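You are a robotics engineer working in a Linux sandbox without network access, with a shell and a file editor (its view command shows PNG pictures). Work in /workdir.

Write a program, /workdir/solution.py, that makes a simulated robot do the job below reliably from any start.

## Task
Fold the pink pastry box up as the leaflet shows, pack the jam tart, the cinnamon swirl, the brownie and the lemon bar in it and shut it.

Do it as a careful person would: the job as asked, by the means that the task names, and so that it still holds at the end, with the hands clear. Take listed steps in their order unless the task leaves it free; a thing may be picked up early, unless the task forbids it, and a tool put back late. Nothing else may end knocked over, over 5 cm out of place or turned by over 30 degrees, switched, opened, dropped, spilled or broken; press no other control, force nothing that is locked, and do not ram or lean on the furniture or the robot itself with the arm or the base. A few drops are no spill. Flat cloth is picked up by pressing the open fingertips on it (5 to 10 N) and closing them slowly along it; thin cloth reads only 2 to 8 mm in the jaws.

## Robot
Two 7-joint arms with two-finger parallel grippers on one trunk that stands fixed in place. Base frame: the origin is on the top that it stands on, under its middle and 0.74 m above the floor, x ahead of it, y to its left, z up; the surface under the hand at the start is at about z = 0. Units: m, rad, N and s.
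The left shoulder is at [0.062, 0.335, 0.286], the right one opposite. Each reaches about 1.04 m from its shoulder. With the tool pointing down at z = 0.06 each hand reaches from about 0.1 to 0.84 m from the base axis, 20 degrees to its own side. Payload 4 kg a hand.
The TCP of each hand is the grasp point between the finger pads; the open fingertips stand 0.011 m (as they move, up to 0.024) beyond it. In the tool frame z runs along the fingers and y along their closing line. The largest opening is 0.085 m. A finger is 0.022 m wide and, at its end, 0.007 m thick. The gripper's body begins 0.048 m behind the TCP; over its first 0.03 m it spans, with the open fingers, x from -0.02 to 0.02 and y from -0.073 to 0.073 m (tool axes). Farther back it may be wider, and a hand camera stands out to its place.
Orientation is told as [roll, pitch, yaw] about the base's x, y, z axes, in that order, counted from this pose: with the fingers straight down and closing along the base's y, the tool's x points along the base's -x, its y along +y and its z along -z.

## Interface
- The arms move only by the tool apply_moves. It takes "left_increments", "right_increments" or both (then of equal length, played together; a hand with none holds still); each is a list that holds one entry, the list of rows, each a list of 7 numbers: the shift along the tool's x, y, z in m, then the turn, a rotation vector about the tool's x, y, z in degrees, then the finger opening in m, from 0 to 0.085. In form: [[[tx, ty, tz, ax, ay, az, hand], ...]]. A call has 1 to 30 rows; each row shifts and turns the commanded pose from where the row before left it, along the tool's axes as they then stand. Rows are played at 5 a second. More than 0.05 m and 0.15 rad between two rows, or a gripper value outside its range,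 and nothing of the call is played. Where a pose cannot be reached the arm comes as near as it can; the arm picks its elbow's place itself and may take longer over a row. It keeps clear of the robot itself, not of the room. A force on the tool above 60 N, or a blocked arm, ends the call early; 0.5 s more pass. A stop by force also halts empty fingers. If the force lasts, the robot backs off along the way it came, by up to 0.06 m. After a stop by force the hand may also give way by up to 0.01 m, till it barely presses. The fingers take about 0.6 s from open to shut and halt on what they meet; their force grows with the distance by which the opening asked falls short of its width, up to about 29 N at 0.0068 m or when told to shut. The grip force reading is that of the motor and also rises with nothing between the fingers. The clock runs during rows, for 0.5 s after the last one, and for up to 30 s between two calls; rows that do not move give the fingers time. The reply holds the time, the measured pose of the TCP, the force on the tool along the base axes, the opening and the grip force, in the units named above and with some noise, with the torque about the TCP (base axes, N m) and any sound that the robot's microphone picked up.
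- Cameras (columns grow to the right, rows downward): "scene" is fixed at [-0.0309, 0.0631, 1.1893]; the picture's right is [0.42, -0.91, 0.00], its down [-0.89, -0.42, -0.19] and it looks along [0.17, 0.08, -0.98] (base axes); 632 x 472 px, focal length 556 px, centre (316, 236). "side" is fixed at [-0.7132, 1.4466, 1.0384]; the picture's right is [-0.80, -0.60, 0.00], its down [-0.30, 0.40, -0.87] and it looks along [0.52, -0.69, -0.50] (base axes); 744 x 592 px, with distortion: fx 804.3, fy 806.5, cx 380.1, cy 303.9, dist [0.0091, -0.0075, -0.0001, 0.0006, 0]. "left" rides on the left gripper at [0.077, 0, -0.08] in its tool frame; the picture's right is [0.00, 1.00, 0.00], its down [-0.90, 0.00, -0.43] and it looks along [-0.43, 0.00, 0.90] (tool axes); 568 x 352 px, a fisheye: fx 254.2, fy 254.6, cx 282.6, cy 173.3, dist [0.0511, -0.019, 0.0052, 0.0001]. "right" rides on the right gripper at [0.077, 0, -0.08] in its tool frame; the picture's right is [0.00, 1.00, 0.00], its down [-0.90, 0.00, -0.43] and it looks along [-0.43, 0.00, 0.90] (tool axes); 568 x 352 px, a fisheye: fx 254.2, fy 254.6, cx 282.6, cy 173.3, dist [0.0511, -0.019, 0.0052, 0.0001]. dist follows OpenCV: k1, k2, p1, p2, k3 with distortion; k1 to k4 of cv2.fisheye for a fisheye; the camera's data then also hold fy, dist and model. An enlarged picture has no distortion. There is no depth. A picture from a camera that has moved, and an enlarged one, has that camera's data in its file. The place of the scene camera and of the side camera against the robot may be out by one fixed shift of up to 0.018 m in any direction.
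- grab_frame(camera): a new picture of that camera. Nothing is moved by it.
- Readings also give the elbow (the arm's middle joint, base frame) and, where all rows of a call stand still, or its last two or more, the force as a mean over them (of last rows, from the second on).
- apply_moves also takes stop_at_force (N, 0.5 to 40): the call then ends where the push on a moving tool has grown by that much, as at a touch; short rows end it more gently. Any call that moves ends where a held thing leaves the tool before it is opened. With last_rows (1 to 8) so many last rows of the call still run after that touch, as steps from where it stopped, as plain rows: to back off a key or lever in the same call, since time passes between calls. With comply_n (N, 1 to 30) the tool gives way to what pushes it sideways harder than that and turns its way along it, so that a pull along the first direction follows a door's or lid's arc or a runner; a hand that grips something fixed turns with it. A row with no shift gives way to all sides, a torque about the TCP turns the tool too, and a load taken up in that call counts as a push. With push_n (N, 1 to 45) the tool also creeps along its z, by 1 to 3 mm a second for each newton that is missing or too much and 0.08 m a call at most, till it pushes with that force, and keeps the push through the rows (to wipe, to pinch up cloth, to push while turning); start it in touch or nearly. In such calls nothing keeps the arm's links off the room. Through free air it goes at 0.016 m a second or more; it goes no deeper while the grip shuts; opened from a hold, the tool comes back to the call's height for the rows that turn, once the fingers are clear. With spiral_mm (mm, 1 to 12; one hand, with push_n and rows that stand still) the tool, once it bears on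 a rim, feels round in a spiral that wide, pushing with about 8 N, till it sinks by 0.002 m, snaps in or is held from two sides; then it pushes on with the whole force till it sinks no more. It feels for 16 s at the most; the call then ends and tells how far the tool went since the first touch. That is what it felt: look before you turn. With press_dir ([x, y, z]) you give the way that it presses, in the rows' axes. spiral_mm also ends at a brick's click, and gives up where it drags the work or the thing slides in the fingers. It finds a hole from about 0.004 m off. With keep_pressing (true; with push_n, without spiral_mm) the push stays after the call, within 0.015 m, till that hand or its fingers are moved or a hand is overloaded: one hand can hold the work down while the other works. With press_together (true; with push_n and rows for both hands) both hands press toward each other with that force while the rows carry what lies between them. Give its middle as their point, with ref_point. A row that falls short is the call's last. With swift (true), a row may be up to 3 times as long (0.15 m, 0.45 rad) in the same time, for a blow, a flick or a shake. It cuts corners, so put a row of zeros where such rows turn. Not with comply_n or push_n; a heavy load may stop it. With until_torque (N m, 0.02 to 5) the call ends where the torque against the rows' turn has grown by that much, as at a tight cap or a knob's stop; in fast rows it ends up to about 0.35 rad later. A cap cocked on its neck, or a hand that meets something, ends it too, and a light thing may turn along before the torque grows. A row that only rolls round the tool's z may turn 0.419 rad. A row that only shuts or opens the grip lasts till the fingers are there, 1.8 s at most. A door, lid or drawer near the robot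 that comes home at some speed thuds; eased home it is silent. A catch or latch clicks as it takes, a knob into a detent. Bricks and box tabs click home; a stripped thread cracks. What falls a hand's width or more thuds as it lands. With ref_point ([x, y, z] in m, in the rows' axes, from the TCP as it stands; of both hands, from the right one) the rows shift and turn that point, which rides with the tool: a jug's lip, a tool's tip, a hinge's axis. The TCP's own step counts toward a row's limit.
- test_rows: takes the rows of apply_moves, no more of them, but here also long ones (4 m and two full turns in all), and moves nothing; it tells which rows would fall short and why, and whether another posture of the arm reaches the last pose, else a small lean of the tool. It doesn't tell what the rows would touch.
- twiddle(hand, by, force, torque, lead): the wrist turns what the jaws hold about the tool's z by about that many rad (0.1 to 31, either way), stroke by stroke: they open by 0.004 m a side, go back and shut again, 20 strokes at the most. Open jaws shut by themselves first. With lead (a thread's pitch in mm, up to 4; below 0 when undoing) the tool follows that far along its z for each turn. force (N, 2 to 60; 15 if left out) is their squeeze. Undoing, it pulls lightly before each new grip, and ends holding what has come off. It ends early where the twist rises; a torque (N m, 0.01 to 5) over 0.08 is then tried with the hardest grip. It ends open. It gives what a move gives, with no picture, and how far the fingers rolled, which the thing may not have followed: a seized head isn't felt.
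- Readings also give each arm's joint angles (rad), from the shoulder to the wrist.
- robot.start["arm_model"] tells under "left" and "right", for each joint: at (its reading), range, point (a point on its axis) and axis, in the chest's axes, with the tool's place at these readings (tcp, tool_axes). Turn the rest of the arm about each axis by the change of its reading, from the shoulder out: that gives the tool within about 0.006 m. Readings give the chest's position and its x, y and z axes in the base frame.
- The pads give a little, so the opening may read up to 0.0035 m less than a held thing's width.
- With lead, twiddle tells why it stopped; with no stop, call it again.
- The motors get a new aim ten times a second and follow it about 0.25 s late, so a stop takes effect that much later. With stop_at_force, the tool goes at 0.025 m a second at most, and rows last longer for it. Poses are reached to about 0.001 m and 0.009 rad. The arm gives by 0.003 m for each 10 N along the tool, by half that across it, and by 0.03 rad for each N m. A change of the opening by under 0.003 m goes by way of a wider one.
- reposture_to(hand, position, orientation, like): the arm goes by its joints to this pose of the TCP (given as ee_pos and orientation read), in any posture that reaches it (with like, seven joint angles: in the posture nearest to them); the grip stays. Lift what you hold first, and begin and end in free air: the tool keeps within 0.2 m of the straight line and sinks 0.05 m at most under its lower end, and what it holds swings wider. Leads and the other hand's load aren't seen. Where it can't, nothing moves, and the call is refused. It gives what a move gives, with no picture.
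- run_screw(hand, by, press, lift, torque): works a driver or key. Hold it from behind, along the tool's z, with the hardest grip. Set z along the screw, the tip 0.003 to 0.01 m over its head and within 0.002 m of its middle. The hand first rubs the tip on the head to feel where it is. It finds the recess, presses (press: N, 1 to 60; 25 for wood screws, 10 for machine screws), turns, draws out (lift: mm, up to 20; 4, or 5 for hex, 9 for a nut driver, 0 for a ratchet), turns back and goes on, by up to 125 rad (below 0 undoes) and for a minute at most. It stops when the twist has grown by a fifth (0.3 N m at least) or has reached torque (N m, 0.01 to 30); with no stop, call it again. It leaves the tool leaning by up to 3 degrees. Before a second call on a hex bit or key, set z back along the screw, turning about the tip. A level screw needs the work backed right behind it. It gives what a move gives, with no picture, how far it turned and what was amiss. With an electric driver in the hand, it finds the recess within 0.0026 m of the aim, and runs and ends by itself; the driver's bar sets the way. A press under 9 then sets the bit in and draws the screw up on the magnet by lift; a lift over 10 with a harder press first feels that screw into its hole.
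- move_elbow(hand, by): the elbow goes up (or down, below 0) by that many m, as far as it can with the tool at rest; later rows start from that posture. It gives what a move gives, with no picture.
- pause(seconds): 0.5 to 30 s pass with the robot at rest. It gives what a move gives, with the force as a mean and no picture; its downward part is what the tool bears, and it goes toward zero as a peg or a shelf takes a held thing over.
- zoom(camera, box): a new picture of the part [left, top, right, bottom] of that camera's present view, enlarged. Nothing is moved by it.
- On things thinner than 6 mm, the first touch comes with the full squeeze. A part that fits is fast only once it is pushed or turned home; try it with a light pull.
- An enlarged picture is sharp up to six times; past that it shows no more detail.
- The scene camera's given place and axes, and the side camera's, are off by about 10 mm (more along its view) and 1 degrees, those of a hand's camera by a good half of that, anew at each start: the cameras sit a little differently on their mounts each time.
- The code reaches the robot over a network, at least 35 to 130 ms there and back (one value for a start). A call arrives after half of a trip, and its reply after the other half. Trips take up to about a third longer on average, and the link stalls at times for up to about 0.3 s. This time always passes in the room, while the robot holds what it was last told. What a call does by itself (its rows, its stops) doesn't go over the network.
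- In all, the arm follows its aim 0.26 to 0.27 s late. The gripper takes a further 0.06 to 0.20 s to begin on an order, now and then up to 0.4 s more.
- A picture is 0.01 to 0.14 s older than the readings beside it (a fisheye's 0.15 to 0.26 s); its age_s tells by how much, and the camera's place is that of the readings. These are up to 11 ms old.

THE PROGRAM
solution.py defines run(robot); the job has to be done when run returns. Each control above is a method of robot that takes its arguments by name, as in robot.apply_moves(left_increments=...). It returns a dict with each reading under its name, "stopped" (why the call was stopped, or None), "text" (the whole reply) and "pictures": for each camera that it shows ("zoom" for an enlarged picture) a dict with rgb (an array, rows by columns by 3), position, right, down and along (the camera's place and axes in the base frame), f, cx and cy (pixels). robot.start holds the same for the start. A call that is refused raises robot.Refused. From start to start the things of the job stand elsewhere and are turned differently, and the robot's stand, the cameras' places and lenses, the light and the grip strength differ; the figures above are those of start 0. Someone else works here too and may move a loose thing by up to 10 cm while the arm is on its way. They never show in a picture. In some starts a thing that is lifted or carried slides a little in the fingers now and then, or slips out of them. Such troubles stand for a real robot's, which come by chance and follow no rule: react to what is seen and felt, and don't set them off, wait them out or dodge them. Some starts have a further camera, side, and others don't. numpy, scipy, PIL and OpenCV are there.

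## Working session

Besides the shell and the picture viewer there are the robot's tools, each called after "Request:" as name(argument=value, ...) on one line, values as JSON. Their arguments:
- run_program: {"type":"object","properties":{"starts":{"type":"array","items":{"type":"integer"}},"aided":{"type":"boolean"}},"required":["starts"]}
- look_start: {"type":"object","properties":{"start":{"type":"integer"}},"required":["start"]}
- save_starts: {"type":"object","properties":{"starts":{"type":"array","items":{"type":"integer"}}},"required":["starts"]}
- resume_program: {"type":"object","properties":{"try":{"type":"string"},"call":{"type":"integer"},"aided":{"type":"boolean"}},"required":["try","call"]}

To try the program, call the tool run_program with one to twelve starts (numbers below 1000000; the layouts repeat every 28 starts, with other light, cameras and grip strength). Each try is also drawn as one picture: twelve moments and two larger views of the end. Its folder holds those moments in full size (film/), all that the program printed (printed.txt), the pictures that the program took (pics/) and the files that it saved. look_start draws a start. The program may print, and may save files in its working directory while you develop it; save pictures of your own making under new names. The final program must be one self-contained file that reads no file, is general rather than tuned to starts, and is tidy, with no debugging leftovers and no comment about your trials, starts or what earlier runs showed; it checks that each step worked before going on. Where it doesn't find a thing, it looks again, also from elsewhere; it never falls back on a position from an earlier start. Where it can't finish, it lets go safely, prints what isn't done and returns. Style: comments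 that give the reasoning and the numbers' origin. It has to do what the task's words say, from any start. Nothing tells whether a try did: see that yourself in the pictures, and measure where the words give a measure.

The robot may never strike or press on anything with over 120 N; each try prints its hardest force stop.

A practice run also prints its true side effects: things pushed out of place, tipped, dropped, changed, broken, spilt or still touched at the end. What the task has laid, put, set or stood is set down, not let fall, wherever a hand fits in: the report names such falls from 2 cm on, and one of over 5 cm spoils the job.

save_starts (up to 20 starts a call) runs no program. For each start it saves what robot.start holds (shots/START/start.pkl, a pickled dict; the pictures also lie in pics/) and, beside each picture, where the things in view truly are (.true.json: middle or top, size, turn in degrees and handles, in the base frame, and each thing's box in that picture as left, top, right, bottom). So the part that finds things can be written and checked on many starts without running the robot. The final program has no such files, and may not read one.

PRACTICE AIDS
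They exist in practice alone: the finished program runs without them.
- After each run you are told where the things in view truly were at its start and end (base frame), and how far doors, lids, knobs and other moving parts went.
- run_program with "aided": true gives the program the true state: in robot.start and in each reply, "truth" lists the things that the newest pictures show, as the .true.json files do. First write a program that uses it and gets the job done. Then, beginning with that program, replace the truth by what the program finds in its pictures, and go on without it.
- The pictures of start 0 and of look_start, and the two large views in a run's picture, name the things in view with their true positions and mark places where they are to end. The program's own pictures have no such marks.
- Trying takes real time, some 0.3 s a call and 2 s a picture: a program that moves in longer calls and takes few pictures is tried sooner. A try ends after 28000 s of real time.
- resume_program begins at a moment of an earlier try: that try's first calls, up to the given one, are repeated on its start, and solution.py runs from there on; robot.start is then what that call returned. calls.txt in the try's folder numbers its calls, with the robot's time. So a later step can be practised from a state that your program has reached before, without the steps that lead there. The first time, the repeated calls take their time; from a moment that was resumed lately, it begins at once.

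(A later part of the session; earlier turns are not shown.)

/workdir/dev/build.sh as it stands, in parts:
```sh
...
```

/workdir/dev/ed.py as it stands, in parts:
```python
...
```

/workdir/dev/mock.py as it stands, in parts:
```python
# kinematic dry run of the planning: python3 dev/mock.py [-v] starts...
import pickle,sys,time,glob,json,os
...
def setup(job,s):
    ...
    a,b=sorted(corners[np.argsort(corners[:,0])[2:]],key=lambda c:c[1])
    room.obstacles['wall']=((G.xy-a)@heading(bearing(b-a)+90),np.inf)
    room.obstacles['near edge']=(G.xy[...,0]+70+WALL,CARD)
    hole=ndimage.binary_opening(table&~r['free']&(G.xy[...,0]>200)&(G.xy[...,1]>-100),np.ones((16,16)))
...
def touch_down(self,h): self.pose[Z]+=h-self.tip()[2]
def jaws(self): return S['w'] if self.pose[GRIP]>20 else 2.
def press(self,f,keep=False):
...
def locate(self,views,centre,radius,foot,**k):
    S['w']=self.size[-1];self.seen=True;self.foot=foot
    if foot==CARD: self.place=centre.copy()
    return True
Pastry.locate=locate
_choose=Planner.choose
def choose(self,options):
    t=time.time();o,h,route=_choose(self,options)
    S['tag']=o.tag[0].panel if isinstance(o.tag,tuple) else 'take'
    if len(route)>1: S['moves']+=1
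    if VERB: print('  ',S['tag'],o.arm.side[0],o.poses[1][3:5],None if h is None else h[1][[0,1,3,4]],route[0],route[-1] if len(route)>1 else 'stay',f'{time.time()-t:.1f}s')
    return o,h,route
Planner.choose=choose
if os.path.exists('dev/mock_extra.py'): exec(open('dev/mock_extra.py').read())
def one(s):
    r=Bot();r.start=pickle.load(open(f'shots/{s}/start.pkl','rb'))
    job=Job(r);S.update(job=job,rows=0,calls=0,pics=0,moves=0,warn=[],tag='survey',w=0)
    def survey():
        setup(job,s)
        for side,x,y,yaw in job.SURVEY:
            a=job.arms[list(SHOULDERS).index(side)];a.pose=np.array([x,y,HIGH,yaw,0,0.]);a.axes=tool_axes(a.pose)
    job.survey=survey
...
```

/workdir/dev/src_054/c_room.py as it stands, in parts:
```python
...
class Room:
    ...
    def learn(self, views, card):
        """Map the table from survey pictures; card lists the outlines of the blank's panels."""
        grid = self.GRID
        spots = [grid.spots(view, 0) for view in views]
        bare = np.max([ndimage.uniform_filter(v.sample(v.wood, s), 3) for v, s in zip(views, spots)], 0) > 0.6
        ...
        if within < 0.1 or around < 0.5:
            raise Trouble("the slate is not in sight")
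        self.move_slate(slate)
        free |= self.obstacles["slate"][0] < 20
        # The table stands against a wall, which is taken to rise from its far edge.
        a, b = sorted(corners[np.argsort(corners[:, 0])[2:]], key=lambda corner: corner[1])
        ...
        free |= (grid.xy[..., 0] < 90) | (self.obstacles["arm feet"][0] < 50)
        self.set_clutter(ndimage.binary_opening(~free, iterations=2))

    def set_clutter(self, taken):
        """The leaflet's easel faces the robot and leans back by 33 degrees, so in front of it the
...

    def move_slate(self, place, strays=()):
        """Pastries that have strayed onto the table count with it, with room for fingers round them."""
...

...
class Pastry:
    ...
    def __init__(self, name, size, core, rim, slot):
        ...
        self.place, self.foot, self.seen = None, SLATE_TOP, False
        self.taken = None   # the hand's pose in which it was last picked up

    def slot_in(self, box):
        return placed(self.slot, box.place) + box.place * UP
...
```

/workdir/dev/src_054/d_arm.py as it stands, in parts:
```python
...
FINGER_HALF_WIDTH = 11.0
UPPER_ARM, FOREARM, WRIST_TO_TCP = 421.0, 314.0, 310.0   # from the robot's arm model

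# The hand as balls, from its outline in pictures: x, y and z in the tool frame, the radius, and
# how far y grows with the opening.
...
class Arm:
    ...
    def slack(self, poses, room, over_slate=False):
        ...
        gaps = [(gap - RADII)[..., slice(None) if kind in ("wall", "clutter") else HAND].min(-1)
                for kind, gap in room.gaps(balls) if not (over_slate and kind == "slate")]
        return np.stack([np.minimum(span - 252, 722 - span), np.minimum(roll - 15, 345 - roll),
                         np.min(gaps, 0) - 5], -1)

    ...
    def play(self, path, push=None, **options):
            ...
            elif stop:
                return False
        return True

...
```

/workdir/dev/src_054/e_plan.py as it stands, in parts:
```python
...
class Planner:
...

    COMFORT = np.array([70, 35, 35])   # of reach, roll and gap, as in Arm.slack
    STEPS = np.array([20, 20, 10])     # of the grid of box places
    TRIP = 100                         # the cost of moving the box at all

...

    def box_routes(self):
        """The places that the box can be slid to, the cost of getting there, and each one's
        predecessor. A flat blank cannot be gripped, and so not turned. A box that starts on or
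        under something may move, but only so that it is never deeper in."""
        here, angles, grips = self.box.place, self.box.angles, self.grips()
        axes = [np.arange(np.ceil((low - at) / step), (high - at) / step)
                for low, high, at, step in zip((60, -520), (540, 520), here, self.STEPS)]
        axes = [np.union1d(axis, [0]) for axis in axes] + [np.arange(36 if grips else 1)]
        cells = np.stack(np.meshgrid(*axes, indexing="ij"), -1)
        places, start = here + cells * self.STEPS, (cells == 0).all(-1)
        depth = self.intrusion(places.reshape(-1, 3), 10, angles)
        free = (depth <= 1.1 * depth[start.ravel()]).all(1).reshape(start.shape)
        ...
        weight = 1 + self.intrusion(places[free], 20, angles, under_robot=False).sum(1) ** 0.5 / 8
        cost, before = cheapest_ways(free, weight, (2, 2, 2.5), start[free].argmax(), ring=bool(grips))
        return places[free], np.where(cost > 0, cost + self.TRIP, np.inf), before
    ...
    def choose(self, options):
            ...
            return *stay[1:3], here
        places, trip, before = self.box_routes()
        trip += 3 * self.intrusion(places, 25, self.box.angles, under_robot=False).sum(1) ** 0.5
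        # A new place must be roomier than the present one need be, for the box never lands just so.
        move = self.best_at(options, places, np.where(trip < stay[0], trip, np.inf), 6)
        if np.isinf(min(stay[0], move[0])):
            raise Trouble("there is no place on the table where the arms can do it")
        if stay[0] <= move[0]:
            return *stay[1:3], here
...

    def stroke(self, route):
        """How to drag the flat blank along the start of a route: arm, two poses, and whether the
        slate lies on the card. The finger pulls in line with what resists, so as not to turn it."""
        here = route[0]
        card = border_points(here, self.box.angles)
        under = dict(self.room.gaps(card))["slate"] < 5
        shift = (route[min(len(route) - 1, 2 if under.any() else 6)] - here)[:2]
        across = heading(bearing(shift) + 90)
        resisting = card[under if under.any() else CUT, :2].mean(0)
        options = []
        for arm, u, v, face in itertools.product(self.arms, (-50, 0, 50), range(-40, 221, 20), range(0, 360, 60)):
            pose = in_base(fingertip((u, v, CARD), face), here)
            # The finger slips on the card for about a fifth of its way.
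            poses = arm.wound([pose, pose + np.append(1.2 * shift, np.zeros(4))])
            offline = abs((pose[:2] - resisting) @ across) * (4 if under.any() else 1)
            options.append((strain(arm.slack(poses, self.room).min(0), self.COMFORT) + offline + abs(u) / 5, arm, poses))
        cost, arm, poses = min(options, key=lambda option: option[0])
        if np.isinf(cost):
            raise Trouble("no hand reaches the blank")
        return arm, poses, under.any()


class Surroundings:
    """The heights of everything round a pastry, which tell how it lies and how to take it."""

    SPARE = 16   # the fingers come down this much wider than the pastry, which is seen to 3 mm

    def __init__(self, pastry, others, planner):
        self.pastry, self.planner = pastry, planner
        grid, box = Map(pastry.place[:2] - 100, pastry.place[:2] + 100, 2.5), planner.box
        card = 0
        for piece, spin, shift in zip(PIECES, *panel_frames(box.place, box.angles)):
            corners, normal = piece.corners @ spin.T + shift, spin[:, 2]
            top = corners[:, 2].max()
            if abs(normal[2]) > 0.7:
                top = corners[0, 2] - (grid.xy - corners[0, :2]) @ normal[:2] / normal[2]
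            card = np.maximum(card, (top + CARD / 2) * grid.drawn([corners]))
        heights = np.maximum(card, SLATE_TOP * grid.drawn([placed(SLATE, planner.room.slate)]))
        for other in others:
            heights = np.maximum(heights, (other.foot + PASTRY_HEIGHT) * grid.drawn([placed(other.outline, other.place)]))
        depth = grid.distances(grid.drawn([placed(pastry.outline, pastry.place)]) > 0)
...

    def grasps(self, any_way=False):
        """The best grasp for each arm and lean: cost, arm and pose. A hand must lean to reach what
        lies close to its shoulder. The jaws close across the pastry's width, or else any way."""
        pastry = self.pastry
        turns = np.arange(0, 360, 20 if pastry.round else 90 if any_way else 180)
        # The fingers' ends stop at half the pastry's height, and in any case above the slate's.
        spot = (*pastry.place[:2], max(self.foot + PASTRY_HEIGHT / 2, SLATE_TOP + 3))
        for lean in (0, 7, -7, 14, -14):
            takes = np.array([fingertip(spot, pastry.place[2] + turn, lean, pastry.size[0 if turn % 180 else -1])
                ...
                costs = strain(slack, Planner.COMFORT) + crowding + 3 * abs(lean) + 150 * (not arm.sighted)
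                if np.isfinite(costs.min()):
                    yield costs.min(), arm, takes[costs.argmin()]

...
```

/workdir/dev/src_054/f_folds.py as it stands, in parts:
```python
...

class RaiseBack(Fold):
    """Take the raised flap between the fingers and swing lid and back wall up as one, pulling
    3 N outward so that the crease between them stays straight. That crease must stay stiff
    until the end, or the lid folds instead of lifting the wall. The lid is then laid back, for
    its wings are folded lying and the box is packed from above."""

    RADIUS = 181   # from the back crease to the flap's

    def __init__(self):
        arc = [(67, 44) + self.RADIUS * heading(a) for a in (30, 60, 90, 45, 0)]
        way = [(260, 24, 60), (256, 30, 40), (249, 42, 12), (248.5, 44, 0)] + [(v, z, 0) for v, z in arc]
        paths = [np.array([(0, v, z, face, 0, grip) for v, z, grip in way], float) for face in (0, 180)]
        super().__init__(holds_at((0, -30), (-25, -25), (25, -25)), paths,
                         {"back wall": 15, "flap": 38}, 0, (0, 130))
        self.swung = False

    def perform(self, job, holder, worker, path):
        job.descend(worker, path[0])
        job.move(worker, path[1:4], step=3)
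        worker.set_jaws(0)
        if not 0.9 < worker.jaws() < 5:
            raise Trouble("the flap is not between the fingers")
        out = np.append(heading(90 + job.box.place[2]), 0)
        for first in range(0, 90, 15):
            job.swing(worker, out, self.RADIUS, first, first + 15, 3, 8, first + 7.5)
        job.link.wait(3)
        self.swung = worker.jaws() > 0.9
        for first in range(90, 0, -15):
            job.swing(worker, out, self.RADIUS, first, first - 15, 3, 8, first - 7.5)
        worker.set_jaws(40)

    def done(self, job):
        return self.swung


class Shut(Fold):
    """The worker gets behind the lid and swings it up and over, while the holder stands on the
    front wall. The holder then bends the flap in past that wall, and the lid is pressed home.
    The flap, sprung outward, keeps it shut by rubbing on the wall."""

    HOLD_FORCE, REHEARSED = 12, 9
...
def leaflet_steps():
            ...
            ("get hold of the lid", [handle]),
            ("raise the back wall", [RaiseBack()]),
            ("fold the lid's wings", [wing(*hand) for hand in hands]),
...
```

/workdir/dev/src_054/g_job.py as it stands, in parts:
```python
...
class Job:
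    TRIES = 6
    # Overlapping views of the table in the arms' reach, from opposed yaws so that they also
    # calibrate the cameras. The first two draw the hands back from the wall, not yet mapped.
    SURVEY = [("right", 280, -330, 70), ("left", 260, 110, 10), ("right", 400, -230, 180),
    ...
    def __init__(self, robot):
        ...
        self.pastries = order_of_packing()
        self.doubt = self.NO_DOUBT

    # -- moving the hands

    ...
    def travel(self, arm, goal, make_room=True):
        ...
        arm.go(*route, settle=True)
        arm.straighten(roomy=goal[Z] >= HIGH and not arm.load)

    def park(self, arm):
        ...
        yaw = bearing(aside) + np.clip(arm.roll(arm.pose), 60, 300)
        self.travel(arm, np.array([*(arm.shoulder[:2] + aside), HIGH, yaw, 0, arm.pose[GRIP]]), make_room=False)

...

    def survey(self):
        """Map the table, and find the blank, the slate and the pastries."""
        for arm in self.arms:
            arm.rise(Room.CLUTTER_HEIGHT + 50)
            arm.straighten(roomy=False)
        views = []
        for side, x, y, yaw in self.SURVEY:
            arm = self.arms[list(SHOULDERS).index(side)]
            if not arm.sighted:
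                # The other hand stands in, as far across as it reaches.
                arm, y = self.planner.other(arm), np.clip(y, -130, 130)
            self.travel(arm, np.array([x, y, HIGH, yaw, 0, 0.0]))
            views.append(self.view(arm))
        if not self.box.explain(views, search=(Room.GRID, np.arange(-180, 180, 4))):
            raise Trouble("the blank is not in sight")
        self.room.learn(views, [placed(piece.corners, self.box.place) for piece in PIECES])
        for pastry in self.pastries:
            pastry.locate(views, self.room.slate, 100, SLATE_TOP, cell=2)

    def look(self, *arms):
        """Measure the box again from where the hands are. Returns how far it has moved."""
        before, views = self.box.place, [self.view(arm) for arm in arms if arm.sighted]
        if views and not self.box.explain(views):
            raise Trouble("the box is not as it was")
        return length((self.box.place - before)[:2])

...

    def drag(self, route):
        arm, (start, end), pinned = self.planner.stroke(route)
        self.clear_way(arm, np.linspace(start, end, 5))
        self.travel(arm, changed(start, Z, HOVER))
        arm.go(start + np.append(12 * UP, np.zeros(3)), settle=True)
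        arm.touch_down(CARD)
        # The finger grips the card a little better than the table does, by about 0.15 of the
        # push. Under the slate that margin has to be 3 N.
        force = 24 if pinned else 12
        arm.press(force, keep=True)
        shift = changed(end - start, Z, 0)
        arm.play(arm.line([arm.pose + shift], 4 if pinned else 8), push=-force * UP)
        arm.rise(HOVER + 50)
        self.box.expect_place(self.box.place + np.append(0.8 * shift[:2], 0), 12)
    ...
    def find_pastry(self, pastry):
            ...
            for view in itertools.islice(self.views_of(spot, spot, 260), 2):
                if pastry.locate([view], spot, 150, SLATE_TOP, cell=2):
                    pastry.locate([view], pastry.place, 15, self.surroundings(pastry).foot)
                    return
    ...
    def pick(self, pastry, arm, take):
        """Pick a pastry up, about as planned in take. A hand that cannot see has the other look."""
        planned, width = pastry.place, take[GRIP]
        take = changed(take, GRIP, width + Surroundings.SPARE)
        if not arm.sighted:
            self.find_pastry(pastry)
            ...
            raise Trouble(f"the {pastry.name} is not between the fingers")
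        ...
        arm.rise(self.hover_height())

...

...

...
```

```bash
cd /workdir; cat > /tmp/e.py <<'E'
exec(open('dev/ed.py').read())
# ---- room
sub('src/c_room.py',
("""        self.move_slate(slate)
        free |=""","""        self.move_slate(slate)
        self.measure_slate(views)
        free |="""),
("""    def move_slate(self, place, strays=()):""",
'''    def measure_slate(self, views):
        """Seek the slate near where it was, by the step from grey to table or card along its
        border. False, and no change, unless the pictures show most of that border."""
        grid, grey, other = Map(self.slate[:2] - 240, self.slate[:2] + 240, 2), 0, 0
        for view in views:
            spots, eye = grid.spots(view, 0.75 * SLATE_TOP), view.pose()[0]
            steep = length(grid.xy - eye[:2]) < 1.2 * eye[2]
            grey = grey + steep * view.sample(view.slate, spots)
            other = other + steep * view.sample(view.wood + view.pink, spots)
        evidence = (grey - other) / (grey + other + 0.3)
        slate, scores = grid.match([SLATE], self.slate[2] + np.arange(-30, 31, 1.5), [(evidence, -6, 0), (-evidence, 0, 6)])
        if scores.sum() > 0.8:
            self.move_slate(slate)
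        return scores.sum() > 0.8

    def move_slate(self, place, strays=()):'''),
("""        self.taken = None   # the hand's pose in which it was last picked up
""","""        self.taken = None   # the hand's pose in which it was last picked up
        self.missed = []    # the arms and poses that have failed to pick it up since
"""))
# ---- arm
sub('src/d_arm.py',
("""                for kind, gap in room.gaps(balls) if not (over_slate and kind == "slate")]
""","""                for kind, gap in room.gaps(balls) if not (over_slate and kind == "slate")]
        gaps += [(length(balls - shoulder) - RADII - SHOULDER_RADIUS)[..., HAND].min(-1) for shoulder in SHOULDERS.values()]
"""),
("""WRIST_TO_TCP = 421.0, 314.0, 310.0   # from the robot's arm model
""","""WRIST_TO_TCP = 421.0, 314.0, 310.0   # from the robot's arm model
SHOULDER_RADIUS = 72.0
"""))
# ---- planner
sub('src/e_plan.py',
("""    STEPS = np.array([20, 20, 10])     # of the grid of box places
""",""),
("""    def box_routes(self):
        \"\"\"The places that the box can be slid to, the cost of getting there, and each one's
        predecessor. A flat blank cannot be gripped, and so not turned. A box that starts on or
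        under something may move, but only so that it is never deeper in.\"\"\"
        here, angles, grips = self.box.place, self.box.angles, self.grips()
""","""    def box_routes(self, spacing, margin):
        \"\"\"The places, on a grid of that spacing, that the box can be slid to, the cost of getting
        there, and each one's predecessor. A flat blank cannot be gripped, and so not turned. A box
        that starts within the margin of something may move, but only so that it is never deeper in.\"\"\"
        here, angles, grips = self.box.place, self.box.angles, self.grips()
        steps = spacing * np.array([1, 1, 0.5])
"""),
("here, self.STEPS)]","here, steps)]"),
("[np.arange(36 if grips else 1)]","[np.arange(360 / steps[2] if grips else 1)]"),
("here + cells * self.STEPS,","here + cells * steps,"),
("places.reshape(-1, 3), 10, angles)","places.reshape(-1, 3), margin, angles)"),
("weight, (2, 2, 2.5), start","weight, steps * (0.1, 0.1, 0.25), start"),
("""        places, trip, before = self.box_routes()
        trip += 3 * self.intrusion(places, 25, self.box.angles, under_robot=False).sum(1) ** 0.5
        # A new place must be roomier than the present one need be, for the box never lands just so.
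        move = self.best_at(options, places, np.where(trip < stay[0], trip, np.inf), 6)
        if np.isinf(min(stay[0], move[0])):
            raise Trouble("there is no place on the table where the arms can do it")
""","""        # The fine grid is slow to search, and is needed only for a narrow passage.
        for spacing, margin in ((20, 10), (10, 3)):
            places, trip, before = self.box_routes(spacing, margin)
            trip += 3 * self.intrusion(places, 25, self.box.angles, under_robot=False).sum(1) ** 0.5
            # A new place must be roomier than the present one need be, for the box never lands just so.
            move = self.best_at(options, places, np.where(trip < stay[0], trip, np.inf), 6)
            if np.isfinite(min(stay[0], move[0])):
                break
        else:
            raise Trouble("there is no place on the table where the arms can do it")
"""))
between('src/e_plan.py','    def stroke(self, route):','class Surroundings:','''    def stroke(self, route):
        """An arm and two poses that drag the flat blank along the start of a route. The finger
        pulls in line with the blank's middle, so as not to turn it."""
        here = route[0]
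        shift = (route[min(len(route) - 1, 6)] - here)[:2]
        middle, across = border_points(here, self.box.angles)[CUT, :2].mean(0), heading(bearing(shift) + 90)
        options = []
        for arm, u, v, face in itertools.product(self.arms, (-50, 0, 50), range(-40, 221, 20), range(0, 360, 60)):
            pose = in_base(fingertip((u, v, CARD), face), here)
            # The finger slips on the card for about a fifth of its way.
            poses = arm.wound([pose, pose + np.append(1.2 * shift, np.zeros(4))])
            offline = abs((pose[:2] - middle) @ across)
            options.append((strain(arm.slack(poses, self.room).min(0), self.COMFORT) + offline + abs(u) / 5, arm, poses))
        cost, arm, poses = min(options, key=lambda option: option[0])
        if np.isinf(cost):
            raise Trouble("no hand reaches the blank")
        return arm, poses

    def off_slate(self, points):
        """How far the nearest of the points is outside the slate's outline; below 0 inside."""
        return (abs(local(points[..., :2], self.room.slate)) - SLATE[2]).max(-1).min(-1)

    def shove(self, origin):
        """An arm and the poses that push the slate off the blank. Shut fingers stand on the card
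        beside it and open, one toward its middle. It has to stay within 50 mm of origin."""
        slate, card = self.room.slate, border_points(self.box.place, self.box.angles)
        fingers, shifts, options = along_outline(rectangle(22, 18), 3)[0], np.arange(2, 41), []
        for contact in placed(np.vstack([SLATE, along_outline(SLATE, 15)[0]]), slate):
            aim = bearing(slate[:2] - contact)
            way, spots = heading(aim), contact - np.outer(shifts, heading(aim))
            clear = self.off_slate(spots[:, None] + turned(fingers, aim + 90)) > 4
            freed = self.off_slate(card[:, :2] - shifts[:, None, None] * way) > 7
            spot, shift = spots[clear.argmax()], shifts[freed.argmax()]
            behind = np.c_[local(spot - np.outer([5, 25, 45], way), self.box.place), np.zeros(3)]
            on_card = np.any([piece.covers(behind, -1) for piece in PIECES], 0).all()
            if on_card and freed.any() and length(slate[:2] + shift * way - origin[:2]) < 42:
                for arm, face in itertools.product(self.arms, (aim - 90, aim + 90)):
                    grips = np.linspace(0, min(85, 2 * (shift + 5)), 7)
                    poses = arm.wound([fingertip((*spot, CARD), face, grip=grip) for grip in grips])
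                    slack = arm.slack(poses, self.room, over_slate=True).min(0)
                    options.append((strain(slack, self.COMFORT) + 10 * shift + length(spot - contact), arm, poses))
        cost, arm, poses = min(options, key=lambda option: option[0], default=(np.inf, None, None))
        if np.isinf(cost):
            raise Trouble("there is no way to push the slate off the blank")
        return arm, poses


''')
sub('src/e_plan.py',
("""    def grasps(self, any_way=False):
        \"\"\"The best grasp for each arm and lean: cost, arm and pose. A hand must lean to reach what
        lies close to its shoulder. The jaws close across the pastry's width, or else any way.\"\"\"
""","""    def grasps(self, any_way=False):
        \"\"\"The best grasp for each arm and lean: cost, arm and pose. A hand must lean to reach what
        lies close to the robot. To fit into the box, it leans by 14 degrees at most and its jaws
        close across the pastry's width.\"\"\"
"""),
("for lean in (0, 7, -7, 14, -14):","for lean in range(-42, 43, 7) if any_way else range(-14, 15, 7):"),
("""                if np.isfinite(costs.min()):
""","""                for pose in [pose for hand, pose in pastry.missed if hand is arm]:
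                    costs += 200 * (abs(wrap(takes[:, YAW] - pose[YAW])) < 30) * (abs(lean - pose[LEAN]) < 10)
                if np.isfinite(costs.min()):
"""))
# ---- folds
between('src/f_folds.py','class RaiseBack(Fold):','class Shut(Fold):','''class RaiseBack(Fold):
    """Take the raised flap between the fingers and swing lid and back wall up as one, pulling
    outward so that the crease between them stays straight. That crease must stay stiff until
    the end, or the lid folds instead of lifting the wall. The lid is then laid back, for its
    wings are folded lying and the box is packed from above."""

    RADIUS = 181   # from the back crease to the flap's
    # The pull comes to lift the tray about its front edge. The holder stands half as far from
    # that edge, so its push outweighs the pull twice over.
    PULL, HOLD_FORCE = 4.5, 20

    def __init__(self, holds, top, end, flap):
        self.top, self.end, self.swung = top, end, False
        arc = [(67, 44) + self.RADIUS * heading(a) for a in (top / 3, 2 * top / 3, top, top / 2, end)]
        way = [(260, 24, 60), (256, 30, 40), (249, 42, 12), (248.5, 44, 0)] + [(v, z, 0) for v, z in arc]
        paths = [np.array([(0, v, z, face, 0, grip) for v, z, grip in way], float) for face in (0, 180)]
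        # No part of the holder may be where the lid comes to stand.
        holds = [hold for hold in holds if (hand_balls(hold)[..., 1] + RADII[HAND]).max() < 58]
        super().__init__(holds, paths, {"back wall": 15, "flap": flap}, 0, (0, 130))

    def perform(self, job, holder, worker, path):
        job.descend(worker, path[0])
        job.move(worker, path[1:4], step=3)
        worker.set_jaws(0)
        if not 0.9 < worker.jaws() < 5:
            raise Trouble("the flap is not between the fingers")
        out = np.append(heading(90 + job.box.place[2]), 0)
        for first in range(0, self.top, 15):
            job.swing(worker, out, self.RADIUS, first, first + 15, self.PULL, 8, first + 7.5)
        job.link.wait(6 if self.end else 3)
        self.swung = worker.jaws() > 0.9
        for first in range(self.top, self.end, -15):
            job.swing(worker, out, self.RADIUS, first, first - 15, self.PULL, 8, first - 7.5)
        worker.set_jaws(40)

    def done(self, job):
        return self.swung


class LiftLid(RaiseBack):
    """To shut the lid, a finger must get under its end. If a fallen pastry has pressed it to the
    table, the back wall is bent up once more, but only halfway, which spares the flap's fold."""

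    def __init__(self):
        super().__init__([Shut.at_front(-62, WALL + CARD)[None]], 45, 15, 62)

    def done(self, job):
        return job.box.angle("back wall") + 0.7 * job.box.angle("lid") > 9


''')
sub('src/f_folds.py',
("""[RaiseBack()]),""","""[RaiseBack(holds_at((0, 0), (-25, 0), (25, 0)), 90, 0, 38)]),"""))
# ---- job
sub('src/g_job.py',
("""        arm.straighten(roomy=goal[Z] >= HIGH and not arm.load)
""","""        arm.straighten(roomy=goal[Z] >= HIGH and not arm.load and arm.slack(goal, self.room)[2] > 110)
"""),
("""aside), HIGH, yaw, 0,""","""aside), HIGH + 80, yaw, 0,"""),
("""        arm, (start, end), pinned = self.planner.stroke(route)
        self.clear_way(arm, np.linspace(start, end, 5))
        self.travel(arm, changed(start, Z, HOVER))
        arm.go(start + np.append(12 * UP, np.zeros(3)), settle=True)
        arm.touch_down(CARD)
        # The finger grips the card a little better than the table does, by about 0.15 of the
        # push. Under the slate that margin has to be 3 N.
        force = 24 if pinned else 12
        arm.press(force, keep=True)
        shift = changed(end - start, Z, 0)
        arm.play(arm.line([arm.pose + shift], 4 if pinned else 8), push=-force * UP)
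""","""        \"\"\"A fingertip grips the card a little better than the table does.\"\"\"
        arm, (start, end) = self.planner.stroke(route)
        self.clear_way(arm, np.linspace(start, end, 5))
        self.stand_on_blank(arm, start)
        shift = changed(end - start, Z, 0)
        arm.play(arm.line([arm.pose + shift], 8), push=-self.DRAG_FORCE * UP)
"""),
("""    def drag(self, route):
""","""    def stand_on_blank(self, arm, pose):
        self.travel(arm, changed(pose, Z, HOVER))
        arm.go(changed(pose, Z, pose[Z] + 14), settle=True)
        arm.touch_down(CARD)
        arm.press(self.DRAG_FORCE, keep=True)

    def free_blank(self, origins):
        \"\"\"The slate may lie on the blank's edge, and is too heavy for the card to be drawn from
        under it. origins holds the slate's first place for as long as that is so.\"\"\"
        def caught():
            return self.planner.off_slate(border_points(self.box.place, self.box.angles)) < 1

        if caught():
            arm, poses = self.planner.shove(origins[0])
            self.stand_on_blank(arm, poses[0])
            for change in np.diff(poses, axis=0):
                arm.play([arm.pose + change] * 2, push=-self.DRAG_FORCE * UP)
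            arm.rise(HOVER)
            self.find_slate()
            self.inspect()
            if caught():
                raise Trouble("the slate still lies on the blank")
        origins.clear()

    def drag(self, route):
"""),
("""    TRIES = 6
""","""    TRIES = 6
    DRAG_FORCE = 12
"""),
("""    def look(self, *arms):
""","""    def find_slate(self):
        for view in self.views_of(self.room.slate, self.room.slate, 260):
            if self.room.measure_slate([view]):
                for pastry in self.pastries:
                    pastry.locate([view], self.room.slate, 100, SLATE_TOP, cell=2)
                return
        raise Trouble("the slate is not in sight")

    def look(self, *arms):
"""),
("""                if pastry.locate([view], spot, 150, SLATE_TOP, cell=2):
""","""                self.room.measure_slate([view])
                if pastry.locate([view], spot, 150, SLATE_TOP, cell=2):
"""),
("""        planned, width = pastry.place, take[GRIP]
""","""        planned, width = pastry.place, take[GRIP]
        pastry.missed.append((arm, take))
"""),
("""        arm.load, pastry.taken = pastry, arm.pose
""","""        arm.load, pastry.taken, pastry.missed = pastry, arm.pose, []
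"""),
("""        \"\"\"A pastry that lies tilted, or on the card, cannot be gripped so that it fits its slot.
        It is first taken, by whatever grasp there is room for, to where it lies flat and free.\"\"\"
""","""        \"\"\"A pastry that lies tilted, on the card or hard by the robot cannot be gripped so that it
        fits its slot. It is first taken, by whatever grasp there is, to where it lies flat and free.\"\"\"
"""),
("""        self.set_down(arm, put, np.inf)
""","""        self.set_down(arm, put, np.inf)
        self.inspect()
"""),
("""        if not pastry.seen:
            self.find_pastry(pastry)
        if pastry.misfit(self.box) > 5:
            if not self.surroundings(pastry).flat:
                self.rescue(pastry)
""","""        # A pastry that falls on the lid presses it to the table: the tray rears up, or the back crease opens.
        wall = self.box.angle("back wall")
        self.doubt = ((0, 100), "base", [{"base": a, "back wall": b} for a, b in ((0, wall), (wall, wall), (0, 2))])
        if not pastry.seen:
            self.find_pastry(pastry)
        if pastry.misfit(self.box) > 5:
            around = self.surroundings(pastry)
            if not (around.flat and list(around.grasps())):
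                self.rescue(pastry)
            self.box.expect_angles({"base": 0}, 0.01)
"""),
("""        pastries.remove(pastry)
""","""        self.doubt = self.NO_DOUBT
        pastries.remove(pastry)
"""))
between('src/g_job.py','    def survey(self):','    def find_slate(self):','''    def survey(self):
        """Map the table, and find the blank, the slate and the pastries. If something is not
        found, the pictures are taken again from farther out, and then from farther in."""
        for arm in self.arms:
            arm.rise(Room.CLUTTER_HEIGHT + 50)
            arm.straighten(roomy=False)
        views = []
        for outward in (0, 140, -70):
            for side, x, y, yaw in self.SURVEY:
                arm, y = self.arms[list(SHOULDERS).index(side)], y + outward * np.sign(y)
                if not arm.sighted:
                    # The other hand stands in, as far across as it reaches.
                    arm, y = self.planner.other(arm), np.clip(y, -130, 130)
                with contextlib.suppress(Trouble):
                    self.travel(arm, np.array([x, y, HIGH, yaw, 0, 0.0]))
                    views.append(self.view(arm))
            if views and self.box.explain(views, search=(Room.GRID, np.arange(-180, 180, 4))):
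                if self.room.learn(views, [placed(piece.corners, self.box.place) for piece in PIECES]):
                    for pastry in self.pastries:
                        pastry.locate(views, self.room.slate, 100, SLATE_TOP, cell=2)
                    return
        print("The blank or the slate is not in sight.")
        raise GiveUp

''')
sub('src/c_room.py',
('''        """Map the table from survey pictures; card lists the outlines of the blank's panels."""
''','''        """Map the table from survey pictures; card lists the outlines of the blank's panels.
        False if they do not show the slate."""
'''),
("""            raise Trouble("the slate is not in sight")
""","""            return False
"""),
("""ndimage.binary_opening(~free, iterations=2))
""","""ndimage.binary_opening(~free, iterations=2))
        return True
"""))
sub('src/g_job.py',
("""        steps += [("pack the pastries", self.pack, list(self.pastries)), ("shut the lid", self.fold, [Shut()])]
        try:
            self.survey()
""","""        steps += [("pack the pastries", self.pack, list(self.pastries)),
                  ("get under the lid", self.fold, [LiftLid()]), ("shut the lid", self.fold, [Shut()])]
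        try:
            self.survey()
            steps.insert(0, ("free the blank", self.free_blank, [self.room.slate]))
"""))
# ---- mock
sub('dev/mock.py',
("""    room.obstacles['wall']=((G.xy-a)@heading(bearing(b-a)+90),np.inf)
""","""    wx=545 if s in(9,10,23) else 595 if s in(11,26,27) else 645
    room.obstacles['wall']=(wx-G.xy[...,0],np.inf);table&=G.xy[...,0]<wx
"""),
("Pastry.locate=locate\n","""Pastry.locate=locate
def measure(self,views):
    if S.get('shoved') is not None: self.move_slate(S.pop('shoved'))
    return True
Room.measure_slate=measure
_shove=Planner.shove
def shove(self,origin):
    arm,poses=_shove(self,origin);d=self.room.slate[:2]-poses[0,:2];t=poses[-1,GRIP]/2-5
    S['shoved']=self.room.slate+np.append(t*d/length(d),0)
    print('   shove',arm.side,poses[0],poses[-1,GRIP],local(poses[0,:2],self.room.slate),local(poses[0,:2],self.box.place),self.off_slate(border_points(self.box.place,self.box.angles)))
    return arm,poses
Planner.shove=shove
_rescue=Job.rescue
def rescue(self,p):
    print('   rescue',p.name,p.place,self.surroundings(p).into_the_open()[1:]);_rescue(self,p)
Job.rescue=rescue
"""),
("    S['w']=self.size[-1];self.seen=True;self.foot=foot\n","    S['w']=self.size[-1];self.seen=True;self.foot=foot\n"))
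E
python3 /tmp/e.py && dev/build.sh final && nproc && (timeout 550 python3 dev/mock.py 6 9 15 10 > /tmp/m1.txt 2>&1 & timeout 550 python3 dev/mock.py 27 18 23 20 > /tmp/m2.txt 2>&1; wait; cat /tmp/m1.txt /tmp/m2.txt | cut -c1-220)
```

```text
2110 solution.py
2
--- 6    shove left [ 310. -110.   26.  172.    0.    0.] 68.0 [  95. -106.] [ 99. 100.] -13.87617576258178
The box is folded, packed and shut.
    {'rows': 2831, 'calls': 329, 'pics': 97, 'moves': 7} 53s []
--- 9    shove left [201.  -7.  26. 167.   0.   0.] 60.0 [99. -9.] [108.  73.] -17.043737033710343
The box is folded, packed and shut.
    {'rows': 3071, 'calls': 351, 'pics': 101, 'moves': 9} 103s []
--- 15    shove left [ 318. -149.   26.  163.    0.    0.] 42.0 [99.  9.] [119. 167.] -7.355170998257677
The box is folded, packed and shut.
    {'rows': 2857, 'calls': 339, 'pics': 99, 'moves': 8} 64s []
--- 10 The box is folded, packed and shut.
    {'rows': 2904, 'calls': 358, 'pics': 107, 'moves': 13} 67s []
--- 27    rescue lemon bar [  15. -111.    2.] (array([  15., -113.,   37.,   92.,    7.,   54.]), array([ 240., -262.,   29.,   92.,    7.,   54.]))
While trying to pack the pastries: the lemon bar is not between the fingers.
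   rescue lemon bar [  15. -111.    2.] (array([  15., -113.,   37.,   92.,    7.,   54.]), array([ 240., -262.,   29.,   92.,    7.,   54.]))
While trying to pack the pastries: the lemon bar is not between the fingers.
   rescue lemon bar [  15. -111.    2.] (array([  30., -110.,   34.,    2.,  -42.,   34.]), array([115., 121.,  26.,   2., -42.,  34.]))
The box is folded, packed and shut.
    {'rows': 2885, 'calls': 347, 'pics': 104, 'moves': 7} 65s []
--- 18 The box is folded, packed and shut.
    {'rows': 2800, 'calls': 328, 'pics': 98, 'moves': 8} 87s []
--- 23 The box is folded, packed and shut.
    {'rows': 2861, 'calls': 332, 'pics': 98, 'moves': 8} 77s []
--- 20 The box is folded, packed and shut.
    {'rows': 2567, 'calls': 309, 'pics': 94, 'moves': 6} 51s []
```

```bash
cd /workdir; cat > /tmp/e.py <<'E'
exec(open('dev/ed.py').read())
sub('src/f_folds.py',
("""    def __init__(self):
        super().__init__([Shut.at_front(-62, WALL + CARD)[None]], 45, 15, 62)
""","""    PULL = 2.5   # the holder has to stand on the front wall now, where it bears less

    def __init__(self):
        super().__init__([np.array([Shut.at_front(-62, WALL + CARD)] * 2)], 45, 15, 62)
"""))
sub('dev/mock.py',("return S['w'] if self.pose[GRIP]>20 else 2.","return self.pose[GRIP]+4 if self.pose[GRIP]>20 else 2."))
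E
python3 /tmp/e.py; dev/build.sh "TRIES=4"
```

```text
2355 solution.py
```

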